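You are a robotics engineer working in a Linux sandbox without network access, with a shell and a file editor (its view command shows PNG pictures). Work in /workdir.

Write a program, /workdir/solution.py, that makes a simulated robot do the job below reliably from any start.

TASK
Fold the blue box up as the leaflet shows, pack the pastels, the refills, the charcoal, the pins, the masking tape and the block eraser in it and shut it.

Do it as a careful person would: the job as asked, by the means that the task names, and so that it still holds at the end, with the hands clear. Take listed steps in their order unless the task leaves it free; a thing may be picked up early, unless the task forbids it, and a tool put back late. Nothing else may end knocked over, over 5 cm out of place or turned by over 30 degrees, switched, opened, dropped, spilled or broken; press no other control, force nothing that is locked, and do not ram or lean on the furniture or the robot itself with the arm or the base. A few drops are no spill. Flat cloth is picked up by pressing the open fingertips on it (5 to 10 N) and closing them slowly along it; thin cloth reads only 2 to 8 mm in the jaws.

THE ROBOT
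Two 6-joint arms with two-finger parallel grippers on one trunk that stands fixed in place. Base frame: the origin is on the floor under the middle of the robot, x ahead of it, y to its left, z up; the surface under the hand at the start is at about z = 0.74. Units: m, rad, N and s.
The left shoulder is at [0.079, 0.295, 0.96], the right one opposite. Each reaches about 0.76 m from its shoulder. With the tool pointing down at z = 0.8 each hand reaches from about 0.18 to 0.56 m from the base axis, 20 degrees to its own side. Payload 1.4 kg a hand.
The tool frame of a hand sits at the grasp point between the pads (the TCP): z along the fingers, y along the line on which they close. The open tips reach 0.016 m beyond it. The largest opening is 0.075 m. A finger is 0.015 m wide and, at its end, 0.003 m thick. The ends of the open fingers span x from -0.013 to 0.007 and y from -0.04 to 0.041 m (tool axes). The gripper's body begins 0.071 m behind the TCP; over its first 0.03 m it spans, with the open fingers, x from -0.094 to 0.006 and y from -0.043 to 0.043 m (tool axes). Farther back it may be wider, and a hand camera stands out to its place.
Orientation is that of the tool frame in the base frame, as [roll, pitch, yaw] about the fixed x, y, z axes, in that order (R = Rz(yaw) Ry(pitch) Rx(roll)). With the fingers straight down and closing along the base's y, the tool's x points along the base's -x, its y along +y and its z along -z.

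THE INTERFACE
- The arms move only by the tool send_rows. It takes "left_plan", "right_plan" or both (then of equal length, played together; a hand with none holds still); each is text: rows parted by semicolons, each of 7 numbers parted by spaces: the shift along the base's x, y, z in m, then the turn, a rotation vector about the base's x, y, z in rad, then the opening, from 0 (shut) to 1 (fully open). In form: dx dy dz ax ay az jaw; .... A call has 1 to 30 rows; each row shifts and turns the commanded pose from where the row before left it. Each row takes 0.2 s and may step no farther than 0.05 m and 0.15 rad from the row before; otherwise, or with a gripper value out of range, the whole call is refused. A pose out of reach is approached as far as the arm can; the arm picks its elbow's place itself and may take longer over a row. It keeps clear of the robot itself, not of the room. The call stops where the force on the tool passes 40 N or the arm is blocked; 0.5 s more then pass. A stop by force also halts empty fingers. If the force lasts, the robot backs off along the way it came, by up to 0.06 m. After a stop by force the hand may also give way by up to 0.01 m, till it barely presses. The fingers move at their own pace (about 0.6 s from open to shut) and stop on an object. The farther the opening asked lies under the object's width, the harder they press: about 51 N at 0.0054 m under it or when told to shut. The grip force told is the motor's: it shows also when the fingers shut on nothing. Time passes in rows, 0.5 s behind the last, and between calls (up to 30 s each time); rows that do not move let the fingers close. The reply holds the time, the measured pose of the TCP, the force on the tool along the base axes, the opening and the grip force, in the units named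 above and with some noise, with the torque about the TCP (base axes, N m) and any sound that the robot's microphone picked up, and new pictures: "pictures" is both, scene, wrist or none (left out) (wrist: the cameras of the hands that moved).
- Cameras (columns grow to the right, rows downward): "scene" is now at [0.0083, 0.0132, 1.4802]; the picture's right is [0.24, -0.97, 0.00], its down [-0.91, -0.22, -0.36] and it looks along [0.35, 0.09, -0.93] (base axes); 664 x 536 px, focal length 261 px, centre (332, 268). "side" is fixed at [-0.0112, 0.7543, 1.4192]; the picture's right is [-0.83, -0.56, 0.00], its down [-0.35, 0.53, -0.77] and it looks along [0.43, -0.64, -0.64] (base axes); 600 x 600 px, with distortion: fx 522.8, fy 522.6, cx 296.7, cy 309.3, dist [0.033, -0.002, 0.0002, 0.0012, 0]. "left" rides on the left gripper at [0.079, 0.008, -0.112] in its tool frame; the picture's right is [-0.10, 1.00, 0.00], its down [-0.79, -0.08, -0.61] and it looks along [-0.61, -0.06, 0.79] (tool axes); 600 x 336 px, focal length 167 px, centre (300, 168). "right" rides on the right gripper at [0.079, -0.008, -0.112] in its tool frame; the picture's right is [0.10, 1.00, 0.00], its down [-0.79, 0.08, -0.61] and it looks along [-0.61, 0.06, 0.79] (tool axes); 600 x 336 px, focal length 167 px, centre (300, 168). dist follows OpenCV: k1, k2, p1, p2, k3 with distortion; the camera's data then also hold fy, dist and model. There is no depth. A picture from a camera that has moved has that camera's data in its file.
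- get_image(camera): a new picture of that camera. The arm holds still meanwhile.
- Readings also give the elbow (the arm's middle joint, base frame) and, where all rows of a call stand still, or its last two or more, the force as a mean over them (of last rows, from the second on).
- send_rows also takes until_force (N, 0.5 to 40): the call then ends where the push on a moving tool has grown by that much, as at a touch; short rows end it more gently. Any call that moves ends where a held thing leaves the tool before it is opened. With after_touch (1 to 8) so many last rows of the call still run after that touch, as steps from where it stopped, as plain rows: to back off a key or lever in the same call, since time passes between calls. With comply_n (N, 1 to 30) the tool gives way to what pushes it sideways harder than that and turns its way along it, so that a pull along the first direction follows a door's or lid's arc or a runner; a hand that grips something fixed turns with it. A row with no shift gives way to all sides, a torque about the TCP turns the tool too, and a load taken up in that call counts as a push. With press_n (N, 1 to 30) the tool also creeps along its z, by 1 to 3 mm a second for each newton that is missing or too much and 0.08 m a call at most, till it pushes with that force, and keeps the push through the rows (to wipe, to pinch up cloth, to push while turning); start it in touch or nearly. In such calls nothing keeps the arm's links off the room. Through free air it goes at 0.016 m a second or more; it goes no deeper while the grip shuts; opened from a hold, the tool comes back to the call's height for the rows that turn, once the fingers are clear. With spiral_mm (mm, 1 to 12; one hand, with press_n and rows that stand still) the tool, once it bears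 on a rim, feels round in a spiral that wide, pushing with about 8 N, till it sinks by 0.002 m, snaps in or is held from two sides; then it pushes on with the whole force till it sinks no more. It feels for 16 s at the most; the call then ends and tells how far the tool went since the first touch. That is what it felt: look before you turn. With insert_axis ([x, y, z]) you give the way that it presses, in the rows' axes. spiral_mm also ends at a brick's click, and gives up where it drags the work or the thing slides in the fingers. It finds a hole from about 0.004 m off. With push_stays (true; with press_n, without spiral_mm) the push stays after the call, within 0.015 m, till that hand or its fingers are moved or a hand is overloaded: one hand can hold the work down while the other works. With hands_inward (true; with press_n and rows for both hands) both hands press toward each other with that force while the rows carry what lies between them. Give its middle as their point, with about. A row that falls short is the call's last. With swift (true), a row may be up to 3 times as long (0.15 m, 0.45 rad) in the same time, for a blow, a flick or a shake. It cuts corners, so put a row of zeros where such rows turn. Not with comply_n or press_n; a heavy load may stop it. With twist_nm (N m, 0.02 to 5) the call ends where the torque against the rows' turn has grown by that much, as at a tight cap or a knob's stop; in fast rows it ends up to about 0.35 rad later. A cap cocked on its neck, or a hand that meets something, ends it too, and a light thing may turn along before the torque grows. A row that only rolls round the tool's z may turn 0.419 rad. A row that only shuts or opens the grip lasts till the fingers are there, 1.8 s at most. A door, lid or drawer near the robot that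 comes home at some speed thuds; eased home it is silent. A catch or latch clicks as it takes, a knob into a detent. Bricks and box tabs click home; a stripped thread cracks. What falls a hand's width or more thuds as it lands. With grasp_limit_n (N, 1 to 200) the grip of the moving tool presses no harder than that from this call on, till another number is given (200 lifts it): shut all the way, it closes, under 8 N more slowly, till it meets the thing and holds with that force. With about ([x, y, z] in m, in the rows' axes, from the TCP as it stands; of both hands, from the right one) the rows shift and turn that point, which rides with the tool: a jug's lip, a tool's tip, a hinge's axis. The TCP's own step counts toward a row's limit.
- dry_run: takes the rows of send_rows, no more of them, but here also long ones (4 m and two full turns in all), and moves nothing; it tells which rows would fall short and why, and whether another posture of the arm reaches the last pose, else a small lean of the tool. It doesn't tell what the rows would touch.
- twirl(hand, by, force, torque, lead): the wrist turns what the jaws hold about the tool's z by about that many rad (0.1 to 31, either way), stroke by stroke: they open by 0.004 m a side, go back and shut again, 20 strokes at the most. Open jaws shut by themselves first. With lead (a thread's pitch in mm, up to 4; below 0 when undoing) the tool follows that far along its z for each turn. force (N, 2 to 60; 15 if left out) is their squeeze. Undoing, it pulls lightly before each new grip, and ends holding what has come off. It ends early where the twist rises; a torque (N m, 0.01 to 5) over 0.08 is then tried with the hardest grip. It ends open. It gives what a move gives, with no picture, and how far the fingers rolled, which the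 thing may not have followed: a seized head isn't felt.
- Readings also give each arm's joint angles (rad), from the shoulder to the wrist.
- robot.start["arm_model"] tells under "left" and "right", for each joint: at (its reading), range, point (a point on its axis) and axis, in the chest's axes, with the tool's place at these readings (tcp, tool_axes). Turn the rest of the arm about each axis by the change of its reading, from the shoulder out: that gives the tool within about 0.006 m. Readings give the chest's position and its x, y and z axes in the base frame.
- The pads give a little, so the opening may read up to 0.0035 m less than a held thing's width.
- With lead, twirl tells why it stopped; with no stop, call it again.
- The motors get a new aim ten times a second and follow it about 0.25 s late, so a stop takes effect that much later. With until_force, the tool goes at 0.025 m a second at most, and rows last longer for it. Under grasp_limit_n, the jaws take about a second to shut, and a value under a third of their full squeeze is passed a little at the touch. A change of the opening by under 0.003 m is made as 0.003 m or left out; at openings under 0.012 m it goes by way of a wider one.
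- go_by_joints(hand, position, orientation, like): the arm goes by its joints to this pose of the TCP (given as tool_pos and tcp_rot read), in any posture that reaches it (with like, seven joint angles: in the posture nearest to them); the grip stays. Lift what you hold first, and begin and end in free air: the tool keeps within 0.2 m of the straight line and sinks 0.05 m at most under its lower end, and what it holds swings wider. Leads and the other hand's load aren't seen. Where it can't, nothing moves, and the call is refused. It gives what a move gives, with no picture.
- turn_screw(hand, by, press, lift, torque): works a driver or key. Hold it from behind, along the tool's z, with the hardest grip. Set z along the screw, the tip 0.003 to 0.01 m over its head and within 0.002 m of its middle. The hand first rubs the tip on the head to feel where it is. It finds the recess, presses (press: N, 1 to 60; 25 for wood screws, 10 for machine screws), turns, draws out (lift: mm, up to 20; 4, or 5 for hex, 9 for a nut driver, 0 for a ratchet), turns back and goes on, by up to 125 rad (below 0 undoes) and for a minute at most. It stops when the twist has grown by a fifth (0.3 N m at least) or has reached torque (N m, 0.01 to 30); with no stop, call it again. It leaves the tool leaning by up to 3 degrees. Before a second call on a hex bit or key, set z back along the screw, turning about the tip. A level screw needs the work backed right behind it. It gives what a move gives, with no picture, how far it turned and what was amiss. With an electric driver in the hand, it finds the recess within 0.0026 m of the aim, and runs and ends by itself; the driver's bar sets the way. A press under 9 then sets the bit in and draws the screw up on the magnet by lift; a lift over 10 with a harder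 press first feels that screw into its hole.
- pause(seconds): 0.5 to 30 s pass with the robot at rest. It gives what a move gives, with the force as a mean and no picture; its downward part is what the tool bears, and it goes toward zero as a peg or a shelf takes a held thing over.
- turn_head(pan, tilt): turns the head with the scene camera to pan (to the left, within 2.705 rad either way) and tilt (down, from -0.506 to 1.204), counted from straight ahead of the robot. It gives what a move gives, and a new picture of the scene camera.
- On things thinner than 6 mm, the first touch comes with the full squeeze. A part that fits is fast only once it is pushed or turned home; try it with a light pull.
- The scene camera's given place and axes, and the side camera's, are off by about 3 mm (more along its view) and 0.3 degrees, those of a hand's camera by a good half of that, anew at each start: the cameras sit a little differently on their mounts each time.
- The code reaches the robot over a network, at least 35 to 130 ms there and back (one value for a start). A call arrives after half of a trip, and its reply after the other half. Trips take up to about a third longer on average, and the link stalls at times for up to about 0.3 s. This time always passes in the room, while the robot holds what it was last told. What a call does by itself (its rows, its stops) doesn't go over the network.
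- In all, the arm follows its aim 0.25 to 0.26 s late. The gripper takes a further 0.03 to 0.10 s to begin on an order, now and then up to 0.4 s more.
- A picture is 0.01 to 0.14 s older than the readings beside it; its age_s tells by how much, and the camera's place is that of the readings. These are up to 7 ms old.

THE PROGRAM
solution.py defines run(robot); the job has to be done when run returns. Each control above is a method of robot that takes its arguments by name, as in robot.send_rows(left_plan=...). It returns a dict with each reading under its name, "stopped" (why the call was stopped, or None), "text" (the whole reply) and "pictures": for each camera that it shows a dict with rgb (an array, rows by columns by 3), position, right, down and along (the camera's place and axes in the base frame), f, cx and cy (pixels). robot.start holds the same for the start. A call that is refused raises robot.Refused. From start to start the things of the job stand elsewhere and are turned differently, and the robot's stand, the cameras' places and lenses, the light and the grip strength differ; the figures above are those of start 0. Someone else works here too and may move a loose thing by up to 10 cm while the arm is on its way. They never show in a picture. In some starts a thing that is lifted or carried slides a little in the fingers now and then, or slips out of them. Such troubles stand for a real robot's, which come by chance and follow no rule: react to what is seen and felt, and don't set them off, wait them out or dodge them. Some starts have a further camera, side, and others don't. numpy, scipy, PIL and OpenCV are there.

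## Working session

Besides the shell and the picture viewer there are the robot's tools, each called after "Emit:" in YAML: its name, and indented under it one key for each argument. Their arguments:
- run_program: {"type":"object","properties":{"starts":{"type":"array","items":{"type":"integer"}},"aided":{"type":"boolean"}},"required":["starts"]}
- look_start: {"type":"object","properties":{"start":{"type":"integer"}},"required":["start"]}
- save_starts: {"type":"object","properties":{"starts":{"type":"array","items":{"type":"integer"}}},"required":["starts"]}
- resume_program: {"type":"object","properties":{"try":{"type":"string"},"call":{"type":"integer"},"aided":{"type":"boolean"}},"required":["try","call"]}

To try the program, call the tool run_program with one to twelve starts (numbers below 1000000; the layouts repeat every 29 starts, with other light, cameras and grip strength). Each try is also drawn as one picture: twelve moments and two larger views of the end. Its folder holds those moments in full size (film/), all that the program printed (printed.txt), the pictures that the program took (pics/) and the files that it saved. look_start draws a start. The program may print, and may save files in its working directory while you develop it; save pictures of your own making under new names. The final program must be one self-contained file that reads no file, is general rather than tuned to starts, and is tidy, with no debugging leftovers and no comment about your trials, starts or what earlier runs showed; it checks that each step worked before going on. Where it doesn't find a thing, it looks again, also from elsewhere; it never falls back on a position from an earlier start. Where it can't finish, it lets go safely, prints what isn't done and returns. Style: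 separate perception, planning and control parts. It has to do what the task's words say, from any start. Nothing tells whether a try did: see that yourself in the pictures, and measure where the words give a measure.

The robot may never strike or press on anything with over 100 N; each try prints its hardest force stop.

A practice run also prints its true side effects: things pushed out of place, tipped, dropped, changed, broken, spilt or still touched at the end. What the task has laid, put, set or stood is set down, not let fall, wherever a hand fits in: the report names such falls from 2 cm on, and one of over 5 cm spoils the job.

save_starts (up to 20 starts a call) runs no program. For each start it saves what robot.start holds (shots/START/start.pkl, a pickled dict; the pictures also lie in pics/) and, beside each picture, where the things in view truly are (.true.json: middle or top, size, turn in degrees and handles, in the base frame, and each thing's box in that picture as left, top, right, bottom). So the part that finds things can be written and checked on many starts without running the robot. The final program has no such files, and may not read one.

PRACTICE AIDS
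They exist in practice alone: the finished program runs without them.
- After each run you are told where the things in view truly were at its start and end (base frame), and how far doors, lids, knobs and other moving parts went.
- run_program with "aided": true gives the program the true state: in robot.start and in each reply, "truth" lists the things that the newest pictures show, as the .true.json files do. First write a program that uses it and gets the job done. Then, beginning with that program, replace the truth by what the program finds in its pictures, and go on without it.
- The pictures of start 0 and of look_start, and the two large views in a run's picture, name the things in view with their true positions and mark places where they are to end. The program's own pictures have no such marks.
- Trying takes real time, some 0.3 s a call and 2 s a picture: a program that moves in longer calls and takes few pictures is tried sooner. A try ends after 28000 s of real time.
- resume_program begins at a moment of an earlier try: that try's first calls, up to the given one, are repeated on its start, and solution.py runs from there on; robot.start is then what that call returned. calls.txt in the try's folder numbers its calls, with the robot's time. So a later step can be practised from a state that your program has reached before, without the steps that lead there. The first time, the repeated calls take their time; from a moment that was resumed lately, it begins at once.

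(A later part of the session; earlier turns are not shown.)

```bash
cd /workdir; ls; wc -l src/* dev/*.py; cat src/a_geometry.py src/b_models.py
```

```text
__pycache__
dev
pics
runs
shots
solution.py
src
start0
tmp
    80 src/a_geometry.py
   203 src/b_models.py
   473 src/c_perception.py
    41 dev/base.py
    82 dev/base0.py
    18 dev/e1.py
    13 dev/e10.py
    19 dev/e11.py
    38 dev/e12.py
    10 dev/e13.py
    25 dev/e14.py
    11 dev/e15.py
    18 dev/e16.py
    13 dev/e17.py
    11 dev/e18.py
    15 dev/e19.py
    19 dev/e2.py
    10 dev/e20.py
    15 dev/e21.py
    10 dev/e22.py
    10 dev/e23.py
     9 dev/e24.py
    10 dev/e25.py
     8 dev/e26.py
    11 dev/e27.py
     8 dev/e28.py
     9 dev/e29.py
    15 dev/e3.py
     8 dev/e30.py
    12 dev/e31.py
    11 dev/e32.py
     8 dev/e33.py
    15 dev/e4.py
    16 dev/e5.py
    17 dev/e6.py
    18 dev/e7.py
    21 dev/e8.py
    15 dev/e9.py
    98 dev/est.py
    49 dev/mock.py
    19 dev/mont.py
    23 dev/off.py
    58 dev/plan.py
   174 dev/rig.py
   186 dev/sk.py
    26 dev/view.py
   118 dev/vis.py
  2096 total
"""Fold the blue mailer box, pack six things in it and shut it.

The file has these parts: geometry, models, perception, planning, control, skills, job.
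Lengths are in mm, forces in N and angles in degrees; only joint angles and rotation
vectors are in rad.

The box frame lies under the middle of the floor panel: u runs across the blank, away
from the robot, v along it toward the lid, z up.  "Near" and "far" are as the robot sees
them.  The angle of a crease is 0 where the card lies flat.
"""
import itertools
import re
from dataclasses import dataclass, field, replace

import cv2
import numpy as np
from scipy.optimize import minimize

# ======================================================================================
# Geometry
# ======================================================================================

DEG = np.pi / 180
X, Y, Z = np.eye(3)
ZERO = np.zeros(3)


def rotation(vector):
    return cv2.Rodrigues(np.asarray(vector, float))[0]


def rotation_vector(matrix):
    return cv2.Rodrigues(matrix)[0].ravel()


def about(axis, degrees):
    return rotation(axis * degrees * DEG)


def frame(turn=np.eye(3), origin=ZERO):
    pose = np.eye(4)
    pose[:3, :3], pose[:3, 3] = turn, origin
    return pose


def apply(pose, points):
    return np.asarray(points) @ pose[:3, :3].T + pose[:3, 3]


def invert(pose):
    return frame(pose[:3, :3].T, -pose[:3, :3].T @ pose[:3, 3])


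def blend(first, second, share):
    turn = rotation(share * rotation_vector(second[:3, :3] @ first[:3, :3].T))
    return frame(turn @ first[:3, :3], first[:3, 3] + share * (second[:3, 3] - first[:3, 3]))


def twisted(twist, pivot):
    """The motion that shifts by twist[:3] and turns by twist[3:] about a pivot."""
    turn = rotation(twist[3:])
    return frame(turn, pivot + twist[:3] - turn @ pivot)


def direction(degrees):
    return np.array([np.cos(degrees * DEG), np.sin(degrees * DEG)])


def heading(vector):
    return np.arctan2(vector[1], vector[0]) / DEG


def wrap(degrees, period=360):
    return (degrees + period / 2) % period - period / 2


def lattice(*axes):
    return np.array(list(itertools.product(*axes)), float)


# ======================================================================================
# Models: the arms and the box
# ======================================================================================

HANDS = ("left", "right")
OTHER = {"left": "right", "right": "left"}
SIDE = {"left": 1, "right": -1}
JOINTS = [0, 1, 3, 4, 5, 6]             # the six that move, of the seven that are read
TABLE = 740.0
OPEN = 75.0
DOWN = np.diag([-1.0, 1.0, -1.0])       # fingers down, hand camera toward the robot
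TIP = np.array([-1.5, 0.0, 16.5])       # between the fingertips, in the tool frame
TIP_CORNER = np.array([6.0, 0.0, 16.5])  # what touches first when the fingers lean forward


class Chain:
    """Kinematics of one arm, as its motors read."""

    def __init__(self, start, hand):
        model = start["arm_model"][hand]
        chest = frame(np.array(start["chest axes"]).T, 1000 * np.array(start["chest position"]))
        self.zero = np.array(model["at"])[JOINTS]
        self.low, self.high = np.array(model["range"])[JOINTS].T
        self.points = apply(chest, 1000 * np.array(model["point"])[JOINTS])
        axes = np.array(model["axis"])[JOINTS] @ chest[:3, :3].T
        self.axes = axes / np.linalg.norm(axes, axis=1)[:, None]
        turn = rotation(rotation_vector(chest[:3, :3] @ np.array(model["tool_axes"]).T @ DOWN))
        self.tool = frame(turn @ DOWN, apply(chest, 1000 * np.array(model["tcp"])))

    def forward(self, angles):
        """The tool's pose, and a point on and the direction of each joint's axis."""
        turn, shift, points, axes = np.eye(3), ZERO, [], []
        for point, axis, angle in zip(self.points, self.axes, angles - self.zero):
            points.append(turn @ point + shift)
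            axes.append(turn @ axis)
            turn = turn @ rotation(axis * angle)
            shift = points[-1] - turn @ point
        return frame(turn, shift) @ self.tool, np.array(points), np.array(axes)

    def jacobian(self, angles):
        pose, points, axes = self.forward(angles)
        return pose, np.vstack([np.cross(axes, pose[:3, 3] - points).T, axes.T])

    def solve(self, goal, angles=None, rounds=40):
        """The joint angles nearest to a pose, and by how much they miss it."""
        if angles is None:
            wrist = apply(goal, [-44, 0, -167]) - self.points[0]
            swivel = wrap(heading(wrist) - heading(self.points[3] - self.points[0])) * DEG
            angles = np.array([self.zero[0] + swivel * self.axes[0, 2], 0.7, 1.5, 0.6, 1.57, 0.0])
        weights, miss = np.array([1, 1, 1, 200, 200, 200]), np.inf
        for _ in range(rounds):
            pose, jacobian = self.jacobian(angles)
            error = weights * np.r_[goal[:3, 3] - pose[:3, 3],
                                    rotation_vector(goal[:3, :3] @ pose[:3, :3].T)]
            before, miss = miss, np.linalg.norm(error)
            if miss < 0.02 or abs(before - miss) < 1e-3 * miss:
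                break
            jacobian = jacobian * weights[:, None]
            step = np.linalg.solve(jacobian.T @ jacobian + 20 * np.eye(6), jacobian.T @ error)
            angles = np.clip(angles + step * 0.4 / max(abs(step).max(), 0.4), self.low, self.high)
        return angles, miss

    def slack(self, angles):
        """The way left to a joint's stop or to the stretched elbow."""
        return min((angles - self.low).min(), (self.high - angles).min(), angles[2] - 0.55)


# The arm as balls.  On the hand: x, y, z and radius in the tool frame, the first four
# riding on the fingers.  On the links: shares of the joints' points, and radius.
HAND_BALLS = np.array([
    [-7, -23, -5, 13], [1, 6, 2, 6], [-4, 7, -51, 8], [-5, 15, -26, 14], [-76, 50, -66, 4],
    [-76, -50, -66, 4], [-5, 40, -68, 10], [-6, -44, -60, 11], [-63, 4, -93, 26],
    [-40, -7, -135, 32], [80, 6, -119, 9], [29, -5, -121, 8], [-52, 5, -184, 36]], float)
LINK_BALLS = np.array([
    [0, 0, 1, 0, 0, 0, 53], [0, 0, 0, 1, 0, 0, 50], [0, 0, .33, .67, 0, 0, 39],
    [0, 0, .67, .33, 0, 0, 44], [0, 0, 0, 0, 1, 0, 47], [0, 0, 0, .5, .5, 0, 50]])
RADII = np.r_[HAND_BALLS[:, 3], LINK_BALLS[:, 6]]
PALM = lattice(np.linspace(-94, 6, 6), np.linspace(-43, 43, 5), [-71, -101])
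HAND_BODY = np.r_[PALM, lattice([30, 60, 80, 98], [-22, 0, 22], [-100, -135]),
                  lattice([-79, -44, -9], [-35, 0, 35], [-130, -165])]


def finger_points(gap, side, heights=(8, 20, 32, 44, 58, 72)):
    """Points on one finger (tool frame), at these distances from its tip."""
    return np.array([[x, side * (gap / 2 + y), TIP[2] - height] for height in heights
                     for x in (-9 - 0.45 * height, -1.5, 6) for y in (0, 3 + 0.28 * height)])


def arm_balls(chain, angles, gap):
    pose, points, _ = chain.forward(angles)
    on_hand = HAND_BALLS[:, :3].copy()
    on_hand[:4, 1] += gap / 2 * np.array([1, -1, 1, -1])
    return np.r_[apply(pose, on_hand), LINK_BALLS[:, :6] @ points]


CARD = 2.8


@dataclass(frozen=True)
class Panel:
    """A piece of the blank, in the box frame with the blank flat."""
    parent: str
    hinge: tuple        # a point on its crease
    outward: float      # heading from the crease to the opposite edge
    outline: list

    @property
    def across(self):
        return np.r_[direction(self.outward), 0]

    @property
    def axis(self):
        return np.cross(self.across, Z)

    @property
    def length(self):
        return ((np.array(self.outline) - self.hinge) @ self.across[:2]).max()

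    @property
    def width(self):
        return np.ptp(np.array(self.outline) @ self.axis[:2])


def blank_panels():
    def mirrored(half):
        return half + [(-u, v) for u, v in half[::-1]]

    panels = {
        "floor": Panel("", (0, 0), 0, mirrored([(96.4, -74.1), (96.4, 74.1)])),
        "front": Panel("floor", (0, -74.1), -90, mirrored([(97.8, -121.2), (97.8, -74.1)])),
        "top": Panel("front", (0, -121.2), -90, mirrored([(93.6, -127.9), (93.6, -121.2)])),
        "inner": Panel("top", (0, -127.9), -90, mirrored([
            (36, -172.6), (37.5, -175.4), (68.5, -175.4), (70, -172.6), (90.5, -172.6),
            (93.6, -127.9)])),
        "back": Panel("floor", (0, 74.1), 90, mirrored([(96.4, 74.1), (96.4, 122)])),
        "lid": Panel("back", (0, 121.2), 90, mirrored([(92.5, 121.2), (92.5, 259.2)])),
        "flap": Panel("lid", (0, 259.2), 90, mirrored([(87, 259.2), (75, 297.5)]))}
    for side, sign, outward in (("near", -1, 180), ("far", 1, 0)):
        for name, parent, hinge, way, outline in (
                (side, "floor", (96.4, 0), outward,
                 [(96.4, -71.5), (143.4, -71.5), (143.4, 71.5), (96.4, 71.5)]),
                (side + " front ear", side, (120, -70.8), -90,
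                 [(99.6, -130), (131, -130), (141.5, -110.5), (141.5, -70.8), (99.6, -70.8)]),
                (side + " back ear", side, (120, 70.5), 90,
                 [(99.6, 70.5), (141.5, 70.5), (141.5, 105), (131, 125), (99.6, 125)]),
                (side + " wing", "lid", (92, 203), outward,
                 [(92, 127), (98.5, 128), (105, 132), (112, 139), (121, 151.5), (131, 169),
                  (131, 237), (92, 252)])):
            panels[name] = Panel(parent, (sign * hinge[0], hinge[1]), way,
                                 [(sign * u, v) for u, v in outline][::sign])
    return panels


PANELS = blank_panels()
CREASES = [name for name in PANELS if name != "floor"]
STRIP = ("front", "top", "inner")       # the three panels of the double front wall


def lineage(name):
    """The creases that carry a panel."""
    return [] if name == "floor" else [name] + lineage(PANELS[name].parent)


def panel_frames(angles):
    """For each panel the motion from the flat blank to where it is."""
    frames = {"floor": np.eye(4)}
    for name in CREASES:
        panel = PANELS[name]
        fold = np.r_[ZERO, panel.axis * angles.get(name, 0) * DEG]
        frames[name] = frames[panel.parent] @ twisted(fold, np.r_[panel.hinge, CARD / 2])
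    return frames


def crease_moment(name, angle, rest):
    """The moment (N mm) that holds a crease at an angle beyond where it rests."""
    per_mm = np.interp(angle, [45, 86, 120, 160], [1.7, 1.25, 1.0, 0.9])
    return PANELS[name].width * per_mm * np.clip((angle - rest) / 25, 0, 1)


@dataclass(frozen=True)
class Box:
    x: float
    y: float
    yaw: float
    angles: dict

    @property
    def pose(self):
        return frame(about(Z, self.yaw), (self.x, self.y, TABLE))

    def folded(self, angles):
        return replace(self, angles={**self.angles, **angles})

    def placed(self, x, y, yaw):
        return replace(self, x=x, y=y, yaw=yaw)

    def corners(self):
        """The corners of all panels, in the base frame."""
        frames = panel_frames(self.angles)
        return np.vstack([apply(self.pose @ frames[name], [(*p, 0) for p in panel.outline])
                          for name, panel in PANELS.items()])
```

```bash
cd /workdir; cat src/c_perception.py
```

```text
# ======================================================================================
# Perception
# ======================================================================================

class Belief:
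    """A Gaussian belief about how hands and cameras lie off their readings, and about the box.

    For each arm: joint offsets, their ripple, sag, backlash, the shift and turn of the whole
    arm, and those of its camera's mount.  Then the scene camera, the box's x, y and yaw, and
    the angles of the creases.
    """
    ARM_MEAN = np.r_[[0] * 18, 0, 5e-4, 2e-4, 2e-4, 1e-4, 0, 0, 8e-4, 0, 28e-4, 25e-4, 0,
                     0, 0, 0, 0, -0.015, 0, [0] * 6]
    ARM_SPREAD = np.r_[0.007, 0.007, 0.007, 0.035, 0.025, 0.045, [12e-4] * 12, [6e-4] * 6,
                       [2e-3] * 6, 6, 6, 2.5, 0.008, 0.011, 0.008, [1.4] * 3, [25e-4] * 3]
    LINK_MASSES = np.array([1.47, 0.98, 0.47, 0.4, 0.7])
    PARTS = {"left": slice(0, 42), "right": slice(42, 84), "scene": slice(84, 90)}
    PLACE = slice(90, 93)
    BOX = slice(90, 93 + len(CREASES))

    def __init__(self, chains):
        self.chains = chains
        self.mean = np.r_[self.ARM_MEAN, self.ARM_MEAN, np.zeros(9 + len(CREASES))]
        self.cover = np.diag(np.r_[self.ARM_SPREAD, self.ARM_SPREAD, 3, 3, 5, [0.005] * 3,
                                   [10] * 3, [0.2] * len(CREASES)] ** 2)

    @property
    def box(self):
        return as_box(self.mean[self.BOX])

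    def doubt(self, name):
        index = self.PLACE.stop + CREASES.index(name)
        return np.sqrt(self.cover[index, index])

    def _reset(self, index, value, spread):
        self.cover[index], self.cover[:, index] = 0, 0
        self.mean[index], self.cover[index, index] = value, spread ** 2

    def expect_place(self, place, spread):
        for offset, (value, scale) in enumerate(zip(place, (1, 1, 0.4))):
            self._reset(self.PLACE.start + offset, value, spread * scale)

    def expect_angles(self, angles, spread):
        for name, value in angles.items():
            self._reset(self.PLACE.stop + CREASES.index(name), value, spread)

    def loosen(self, spread):
        """The box has been touched: it may have slid, and its bent creases have crept."""
        creep = [1.0 if abs(angle) > 3 else 0.05 for angle in self.box.angles.values()]
        self.cover[self.BOX, self.BOX] += np.diag(np.r_[spread, spread, 0.4 * spread, creep] ** 2)

    def _effects(self, hand, angles, camera=False):
        """How each parameter of an arm moves its tool, or its camera, at these joint angles."""
        pose, points, axes = self.chains[hand].forward(angles)
        place = pose[:3, 3]
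        jacobian = np.vstack([np.cross(axes, place - points).T, axes.T])
        centres = np.array([points[1:3].mean(0), points[2:4].mean(0), points[3], points[5],
                            apply(pose, [-44, 0, -90])])
        weight = np.array([0] + [
            np.cross(self.LINK_MASSES[j - 1:] @ (centres[j - 1:] - points[j]), -0.00981 * Z)
            @ axes[j] for j in range(1, 6)])

        def mounted(turn, pivot):
            return np.block([[turn, np.cross(turn.T, place - pivot).T], [np.zeros((3, 3)), turn]])

        return np.c_[jacobian, jacobian * np.sin(2 * angles), jacobian * np.cos(2 * angles),
                     jacobian * weight, jacobian * np.tanh(weight / 0.1),
                     mounted(np.eye(3), points[0]),
                     mounted(pose[:3, :3], apply(pose, [79, 0, -112])) * camera]

    def _offset(self, hand, angles):
        return self._effects(hand, angles) @ self.mean[self.PARTS[hand]]

    def tool_pose(self, hand, angles):
        """Where the tool truly is at these readings."""
        pose = self.chains[hand].forward(angles)[0]
        return twisted(self._offset(hand, angles), pose[:3, 3]) @ pose

    def readings_for(self, hand, goal, angles):
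        """The readings, near the given ones, at which the tool truly has a pose."""
        for _ in range(3):
            before = angles
            pose = twisted(-self._offset(hand, angles), goal[:3, 3]) @ goal
            angles, miss = self.chains[hand].solve(pose, angles)
            if abs(angles - before).max() < 0.02:
                break
        return angles, miss

    def camera_link(self, name, angles):
        """How the belief moves a camera: (matrix, noise of one picture, pivot)."""
        link = np.zeros((6, len(self.mean)))
        if name not in HANDS:
            link[:, self.PARTS[name]] = np.eye(6)
            return link, np.diag([1e-3] * 3 + [1e-6] * 3) ** 2, None
        link[:, self.PARTS[name]] = self._effects(name, angles, camera=True)
        pose, jacobian = self.chains[name].jacobian(angles)
        noise = jacobian @ jacobian.T * 0.0016 ** 2 + np.diag([0.1] * 3 + [0.0012] * 3) ** 2
        return link, noise, pose[:3, 3]

    def prior(self, views):
        """The belief about the views' cameras and the box: (matrix, mean, covariance)."""
        link = np.vstack([view.link for view in views] + [np.eye(len(self.mean))[self.BOX]])
        cover = link @ self.cover @ link.T
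        for k, view in enumerate(views):
            cover[6 * k:6 * k + 6, 6 * k:6 * k + 6] += view.noise
        return link, link @ self.mean, cover

    def absorb(self, views, fit):
        link, mean, cover = self.prior(views)
        gain = np.linalg.solve(cover, link @ self.cover).T
        self.mean = self.mean + gain @ (fit.values - mean)
        self.cover = self.cover - gain @ (cover - fit.cover) @ gain.T
        self.cover = (self.cover + self.cover.T) / 2

    def absorb_mount(self, hand, slopes, errors, spread):
        """Take in pixel errors that a shift of the hand's camera on its mount explains."""
        link = np.zeros((len(errors), len(self.mean)))
        link[:, self.PARTS[hand].stop - 6:self.PARTS[hand].stop - 3] = slopes
        cover = link @ self.cover @ link.T + spread ** 2 * np.eye(len(errors))
        gain = np.linalg.solve(cover, link @ self.cover).T
        self.mean = self.mean + gain @ (errors - link @ self.mean)
        self.cover = self.cover - gain @ cover @ gain.T


def as_box(values):
    return Box(*values[:3], dict(zip(CREASES, values[3:])))


@dataclass
class Camera:
    pose: np.ndarray
    focal: float
    centre: np.ndarray
    shape: tuple

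    def pixels(self, points):
        return self.flatten(apply(invert(self.pose), points))

    def flatten(self, local):
        return self.focal * local[..., :2] / np.maximum(local[..., 2:], 1.0) + self.centre

    def on_level(self, pixel, height):
        """The point at this height that a pixel shows."""
        ray = self.pose[:3, :3] @ np.r_[(pixel - self.centre) / self.focal, 1]
        return self.pose[:3, 3] + ray * (height - self.pose[2, 3]) / ray[2]


def sample(image, pixels, beyond=0):
    pixels = pixels.astype(np.float32)
    return cv2.remap(image, pixels[..., 0], pixels[..., 1], cv2.INTER_LINEAR, borderValue=beyond)


def blur(image, sigma):
    return cv2.GaussianBlur(image, (0, 0), sigma)


class View:
    """A picture, its camera, and which of its pixels show blue card or the robot."""

    def __init__(self, name, picture, belief, postures):
        self.name = name
        axes = np.array([picture["right"], picture["down"], picture["along"]], float).T
        left, _, right = np.linalg.svd(axes)
        self.told = Camera(frame(left @ right, 1000 * np.array(picture["position"])), picture["f"],
                           np.array([picture["cx"], picture["cy"]]) - 0.5, picture["rgb"].shape[:2])
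        self.link, self.noise, pivot = belief.camera_link(name, postures.get(name, [None])[0])
        self.pivot = self.told.pose[:3, 3] if pivot is None else pivot
        self.camera = self.moved(self.link @ belief.mean)
        self.colour = balanced(picture["rgb"])
        smooth = blur(self.colour, 0.6)
        blueness = (smooth[..., 2] - smooth[..., 0]) / (smooth.sum(2) + 0.15)
        self.blue = np.clip((blueness - 0.04) / 0.14, 0, 1)
        self.free = free_of_arms(self.camera, name, belief, postures)

    def moved(self, twist):
        return replace(self.told, pose=twisted(twist, self.pivot) @ self.told.pose)


def balanced(rgb):
    """The picture scaled so that the white table reads about (1, 1, 1)."""
    image = rgb.astype(np.float32)
    some = blur(image, 1.5)[::4, ::4].reshape(-1, 3)
    grey = some[np.ptp(some, axis=1) < 0.25 * some.max(1)]
    grey = grey if len(grey) > 50 else some
    bright = grey[grey.sum(1) >= np.percentile(grey.sum(1), 80)]
    return image / np.median(bright, axis=0)


def free_of_arms(camera, name, belief, postures):
    """1 where no arm can be in the picture."""
    hidden = np.zeros(camera.shape, np.uint8)
    to_camera = invert(camera.pose)
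    for hand, (angles, gap) in postures.items():
        tool = to_camera @ belief.tool_pose(hand, angles)
        parts = [finger_points(gap, side, (0, 36, 80)) for side in (1, -1)] + [PALM * [1, 1.3, 1]]
        if hand != name:
            parts.append(HAND_BODY[len(PALM):])
            balls = apply(to_camera, arm_balls(belief.chains[hand], angles, gap))
            for ball, radius in zip(balls[8:], RADII[8:] + 8):
                if ball[2] > radius:
                    cv2.circle(hidden, camera.flatten(ball).astype(int).tolist(),
                               int(radius * camera.focal * np.linalg.norm(ball) / ball[2] ** 2), 1, -1)
        for points in parts:
            local = apply(tool, points)
            if (local[:, 2] > 20).sum() > 2:
                hull = cv2.convexHull(camera.flatten(local[local[:, 2] > 20]).astype(np.int32))
                cv2.fillConvexPoly(hidden, hull, 1)
    return 1 - cv2.dilate(hidden, np.ones((7, 7), np.uint8)).astype(np.float32)


# ---- the box in a picture ------------------------------------------------------------

def panel_edges(name):
    """(start, end, whether the edge is cut rather than creased) round a panel."""
    hinges = [p for key, p in PANELS.items() if key != "floor" and name in (key, p.parent)]
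    corners = np.array(PANELS[name].outline, float)
    return [(a, b, not any(abs((np.array([a, b]) - p.hinge) @ p.across[:2]).max() < 1.6
                           for p in hinges))
            for a, b in zip(corners, np.roll(corners, -1, 0))]


def edge_marks():
    """Points along all edges: their panel's number, place and direction."""
    marks = []
    for number, name in enumerate(PANELS):
        for start, end, _ in EDGES[name]:
            length = np.linalg.norm(end - start)
            count = int(length / 4)
            marks += [[number, *(start + (end - start) * (k + 0.5) / count), CARD / 2,
                       *(end - start) / length, 0] for k in range(count)]
    marks = np.array(marks)
    return marks[:, 0].astype(int), marks[:, 1:4], marks[:, 4:]


EDGES = {name: panel_edges(name) for name in PANELS}
MARK_PANEL, MARK_PLACE, MARK_WAY = edge_marks()
CARRIED = np.array([[crease in lineage(name) for crease in CREASES] for name in PANELS])


def render(camera, box, fine=2):
    """The box as a camera sees it: the share of blue in each pixel, and inverse depth."""
    height, width = np.array(camera.shape) * fine
    blue, nearness = np.zeros((2, height, width), np.float32)

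    def paint(corners, normal, value):
        if corners[:, 2].min() < 15:
            corners = cut_off(corners, 15)
        if len(corners) < 3:
            return
        pixels = (camera.flatten(corners) + 0.5) * fine - 0.5
        left, top = np.maximum(pixels.min(0).astype(int), 0)
        right, bottom = np.minimum(pixels.max(0).astype(int) + 2, (width, height))
        if right <= left or bottom <= top:
            return
        mask = np.zeros((bottom - top, right - left), np.uint8)
        cv2.fillPoly(mask, [np.round((pixels - (left, top)) * 16).astype(np.int32)], 1, shift=4)
        plane = (normal / (normal @ corners[0])).astype(np.float32)
        across, down = [(((np.arange(a, b) + 0.5) / fine - 0.5 - c) / camera.focal).astype(np.float32)
                        for a, b, c in zip((left, top), (right, bottom), camera.centre)]
        near = np.minimum(plane[0] * across + (plane[1] * down + plane[2])[:, None],
                          np.float32(1 / corners[:, 2].min()))
        front = (mask > 0) & (near > nearness[top:bottom, left:right])
        np.copyto(nearness[top:bottom, left:right], near, where=front)
        np.copyto(blue[top:bottom, left:right], np.float32(value), where=front)

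    to_camera = invert(camera.pose) @ box.pose
    for name, fold in panel_frames(box.angles).items():
        pose = to_camera @ fold
        normal = pose[:3, 2]
        under = apply(pose, [(*corner, 0) for corner in PANELS[name].outline])
        over = under + CARD * normal
        if normal @ under[0] > 0:
            paint(under, normal, 1)
        if normal @ over[0] < 0:
            paint(over, normal, 1)
        for k, (start, end, cut) in enumerate(EDGES[name]):
            outward = pose[:3, :2] @ [end[1] - start[1], start[0] - end[0]]
            if outward @ under[k] < 0:
                following = (k + 1) % len(under)
                paint(np.array([under[k], under[following], over[following], over[k]]),
                      outward, not cut)
    size = camera.shape[::-1]
    return (cv2.resize(blue, size, interpolation=cv2.INTER_AREA),
            cv2.resize(nearness, size, interpolation=cv2.INTER_NEAREST))


def cut_off(corners, depth):
    """The part of a polygon that lies deeper than this."""
    kept = []
    for a, b in zip(corners, np.roll(corners, -1, 0)):
        if a[2] >= depth:
            kept.append(a)
        if (a[2] >= depth) != (b[2] >= depth):
            kept.append(a + (b - a) * (depth - a[2]) / (b[2] - a[2]))
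    return np.array(kept)


@dataclass
class Marks:
    """Edge points that should show in a view, each with the profile of blue across it."""
    index: np.ndarray
    pixel: np.ndarray
    normal: np.ndarray
    profile: np.ndarray


def profiles(image, pixel, normal, reach):
    """Three parallel cuts across each edge point, in steps of half a pixel."""
    steps = np.arange(-reach, reach + 0.1, 0.5)[:, None]
    along = normal[:, ::-1] * [1, -1]
    return np.array([sample(image, (pixel + side * along)[:, None] + steps * normal[:, None])
                     for side in (-1.5, 0, 1.5)])


def mark_places(box, index):
    frames = np.array([box.pose @ fold for fold in panel_frames(box.angles).values()])
    frames = frames[MARK_PANEL[index]]
    return (np.einsum("nij,nj->ni", frames[:, :3, :3], MARK_PLACE[index]) + frames[:, :3, 3],
            np.einsum("nij,nj->ni", frames[:, :3, :3], MARK_WAY[index]))


def visible_marks(camera, free, box, without=()):
    blue, nearness = render(camera, box)
    index = np.flatnonzero(~CARRIED[:, [CREASES.index(name) for name in without]].any(1)[MARK_PANEL])
    place, way = mark_places(box, index)
    depth = apply(invert(camera.pose), place)[:, 2]
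    pixel = camera.pixels(place)
    along = camera.pixels(place + way) - pixel
    stride = np.linalg.norm(along, axis=1)
    normal = along[:, ::-1] * [1, -1] / (stride[:, None] + 1e-9)
    cuts = profiles(blur(blue, 0.7), pixel, normal, 4)
    profile = cuts.mean(0)
    slope = np.diff(profile, axis=1) ** 2
    good = ((depth > 40) & (stride * depth > 0.25 * camera.focal)
            & (sample(nearness, pixel[:, None])[:, 0] * (depth - 6) < 1)
            & (profiles(free, pixel, normal, 4).min((0, 2)) > 0.9)
            & (np.ptp(profile, axis=1) > 0.3)
            & (abs(cuts[0] - cuts[2]).max(1) < 0.5 * np.ptp(profile, axis=1))
            & (slope[:, 3:-3].sum(1) > 0.6 * slope.sum(1)))
    return Marks(index[good], pixel[good], normal[good], profile[good])


def match_marks(view, marks, reach):
    """How far along its normal each mark's profile is found, and whether it is."""
    seen = profiles(view.blue, marks.pixel, marks.normal, reach + 4).mean(0)
    windows = np.lib.stride_tricks.sliding_window_view(seen, marks.profile.shape[1], axis=1)
    wanted = marks.profile - marks.profile.mean(1, keepdims=True)
    level = windows.mean(2)
    product = np.einsum("nsk,nk->ns", windows, wanted) / wanted.shape[1]
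    likeness = product / (wanted.std(1)[:, None] * windows.std(2) + 1e-6)
    shifts = np.arange(-reach, reach + 0.1, 0.5)
    usable = ((likeness > 0.75) & (product > 0.35 * wanted.var(1)[:, None])
              & (abs(level - marks.profile.mean(1, keepdims=True)) < 0.35))
    score = np.where(usable, likeness - 0.15 * (shifts / reach) ** 2, -1)
    best, rows = score[:, 1:-1].argmax(1) + 1, np.arange(len(seen))
    before, peak, after = (likeness[rows, best + k] for k in (-1, 0, 1))
    fine = np.clip((after - before) / (2 * np.maximum(2 * peak - before - after, 1e-3)), -1, 1)
    return shifts[best] + 0.5 * fine, score[rows, best] > 0


def mark_slopes(camera, box, index, normal):
    """Pixels that marks move along their normals: per mm of their places, per value of the box."""
    place = mark_places(box, index)[0]
    local = apply(invert(camera.pose), place)
    scale = camera.focal / local[:, 2:]
    by_place = scale * np.c_[normal, -(normal * local[:, :2]).sum(1) / local[:, 2]]
    by_place = by_place @ camera.pose[:3, :3].T
    frames = panel_frames(box.angles)
    hinges = np.array([apply(box.pose @ frames[n], [*PANELS[n].hinge, CARD / 2]) for n in CREASES])
    axes = np.array([(box.pose @ frames[n])[:3, :3] @ PANELS[n].axis for n in CREASES])
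    by_fold = np.einsum("nkj,nj->nk", np.cross(axes, place[:, None] - hinges), by_place)
    by_yaw = np.cross(place - box.pose[:3, 3], by_place)[:, 2]
    return place, by_place, np.c_[by_place[:, :2], by_yaw * DEG,
                                  by_fold * CARRIED[MARK_PANEL[index]] * DEG]


@dataclass
class Fit:
    """The twists of the views' cameras followed by the values of the box, and their support."""
    values: np.ndarray
    cover: np.ndarray = None
    panel: np.ndarray = None        # of each mark that should show: its panel's number
    found: np.ndarray = None        # and whether it was found in its place

    @property
    def box(self):
        return as_box(self.values[-3 - len(CREASES):])

    def support(self, name=None):
        """The share of the edges that were found: of all, or of those a crease carries."""
        chosen = self.found if name is None else self.found[CARRIED[self.panel, CREASES.index(name)]]
        return chosen.sum() / max(len(chosen), 8 if name else 40)


def fit_box(views, mean, cover, start, reaches, without=()):
    """Move cameras and box, against a Gaussian prior, till the box's edges lie on those seen.

    Bright surroundings eat into the blue by part of a pixel: one more unknown for each view.
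    """
    count, size = len(views), len(mean)
    stiffness = np.zeros((size + count, size + count))
    stiffness[:size, :size], stiffness[size:, size:] = np.linalg.inv(cover), np.eye(count) / 0.3 ** 2
    mean, values = np.r_[mean, [0.4] * count], np.r_[start, [0.4] * count]
    for reach in reaches:
        targets = []
        for k, view in enumerate(views):
            marks = visible_marks(view.moved(values[6 * k:6 * k + 6]), view.free,
                                  Fit(values[:size]).box, without)
            span = reach if view.name in HANDS else max(2, reach // 2)
            if len(marks.index):
                targets.append((k, marks, span, *match_marks(view, marks, span)))
        for _ in range(4):
            normal, pull, panel, found = stiffness.copy(), stiffness @ (mean - values), [], []
            box = Fit(values[:size]).box
            for k, marks, span, shift, matched in targets:
                twist = values[6 * k:6 * k + 6]
                camera = views[k].moved(twist)
                place, by_place, by_box = mark_slopes(camera, box, marks.index, marks.normal)
                slopes = np.zeros((len(place), size + count))
                slopes[:, 6 * k:6 * k + 6] = -np.c_[
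                    by_place, np.cross(place - views[k].pivot - twist[:3], by_place)]
                slopes[:, 6 * count:size] = by_box
                slopes[:, size + k] = marks.profile[:, -1] - marks.profile[:, 0]
                error = (shift + ((marks.pixel - camera.pixels(place)) * marks.normal).sum(1)
                         - slopes[:, size + k] * values[size + k])
                weight = matched / (1 + (error / max(span / 5, 0.6)) ** 2) / 0.6 ** 2
                normal += slopes.T @ (slopes * weight[:, None])
                pull += slopes.T @ (weight * error)
                panel += MARK_PANEL[marks.index].tolist()
                found += (matched & (abs(error) < 1.3)).tolist()
            values = values + np.linalg.solve(normal, pull)
    return Fit(values[:size], np.linalg.inv(normal)[:size, :size],
               np.array(panel, int), np.array(found, bool))


def likeliest_angles(views, fit, ranges):
    """Of the creases' angles within these (low, high, step), those that look most like the views."""
    cameras = [view.moved(fit.values[6 * k:6 * k + 6]) for k, view in enumerate(views)]

    def best_of(candidates, sigma):
        seen = [blur(view.blue, sigma) for view in views]

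        def mismatch(angles):
            box = fit.box.folded(angles)
            return sum(((blur(render(camera, box, 1)[0], sigma + 0.2) - blue) ** 2 * view.free).sum()
                       for camera, view, blue in zip(cameras, views, seen))

        return min(candidates, key=mismatch)

    grid = itertools.product(*(np.arange(low, high + 1, step) for low, high, step in ranges.values()))
    best = best_of([dict(zip(ranges, angles)) for angles in grid], 1.5 * len(ranges))
    for name, (_, _, step) in ranges.items():
        best = best_of([{**best, name: best[name] + step * k / 3} for k in range(-2, 3)], 1.2)
    return best


def observe_box(belief, views, ranges=None, reaches=(14, 7, 3)):
    """Fit the box to the views; creases with a range are searched for.  A good fit is kept."""
    ranges = ranges or {}
    _, mean, cover = belief.prior(views)
    fit = fit_box(views, mean, cover, mean, reaches, without=ranges)
    if ranges:
        angles = likeliest_angles(views, fit, ranges)
        belief.expect_angles(angles, 8)
        _, mean, cover = belief.prior(views)
        for name, angle in angles.items():
            fit.values[CREASES.index(name) - len(CREASES)] = angle
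    fit = fit_box(views, mean, cover, fit.values, (6, 3, 2) if ranges else (2,))
    if fit.support() > 0.55:
        belief.absorb(views, fit)
    return fit
```

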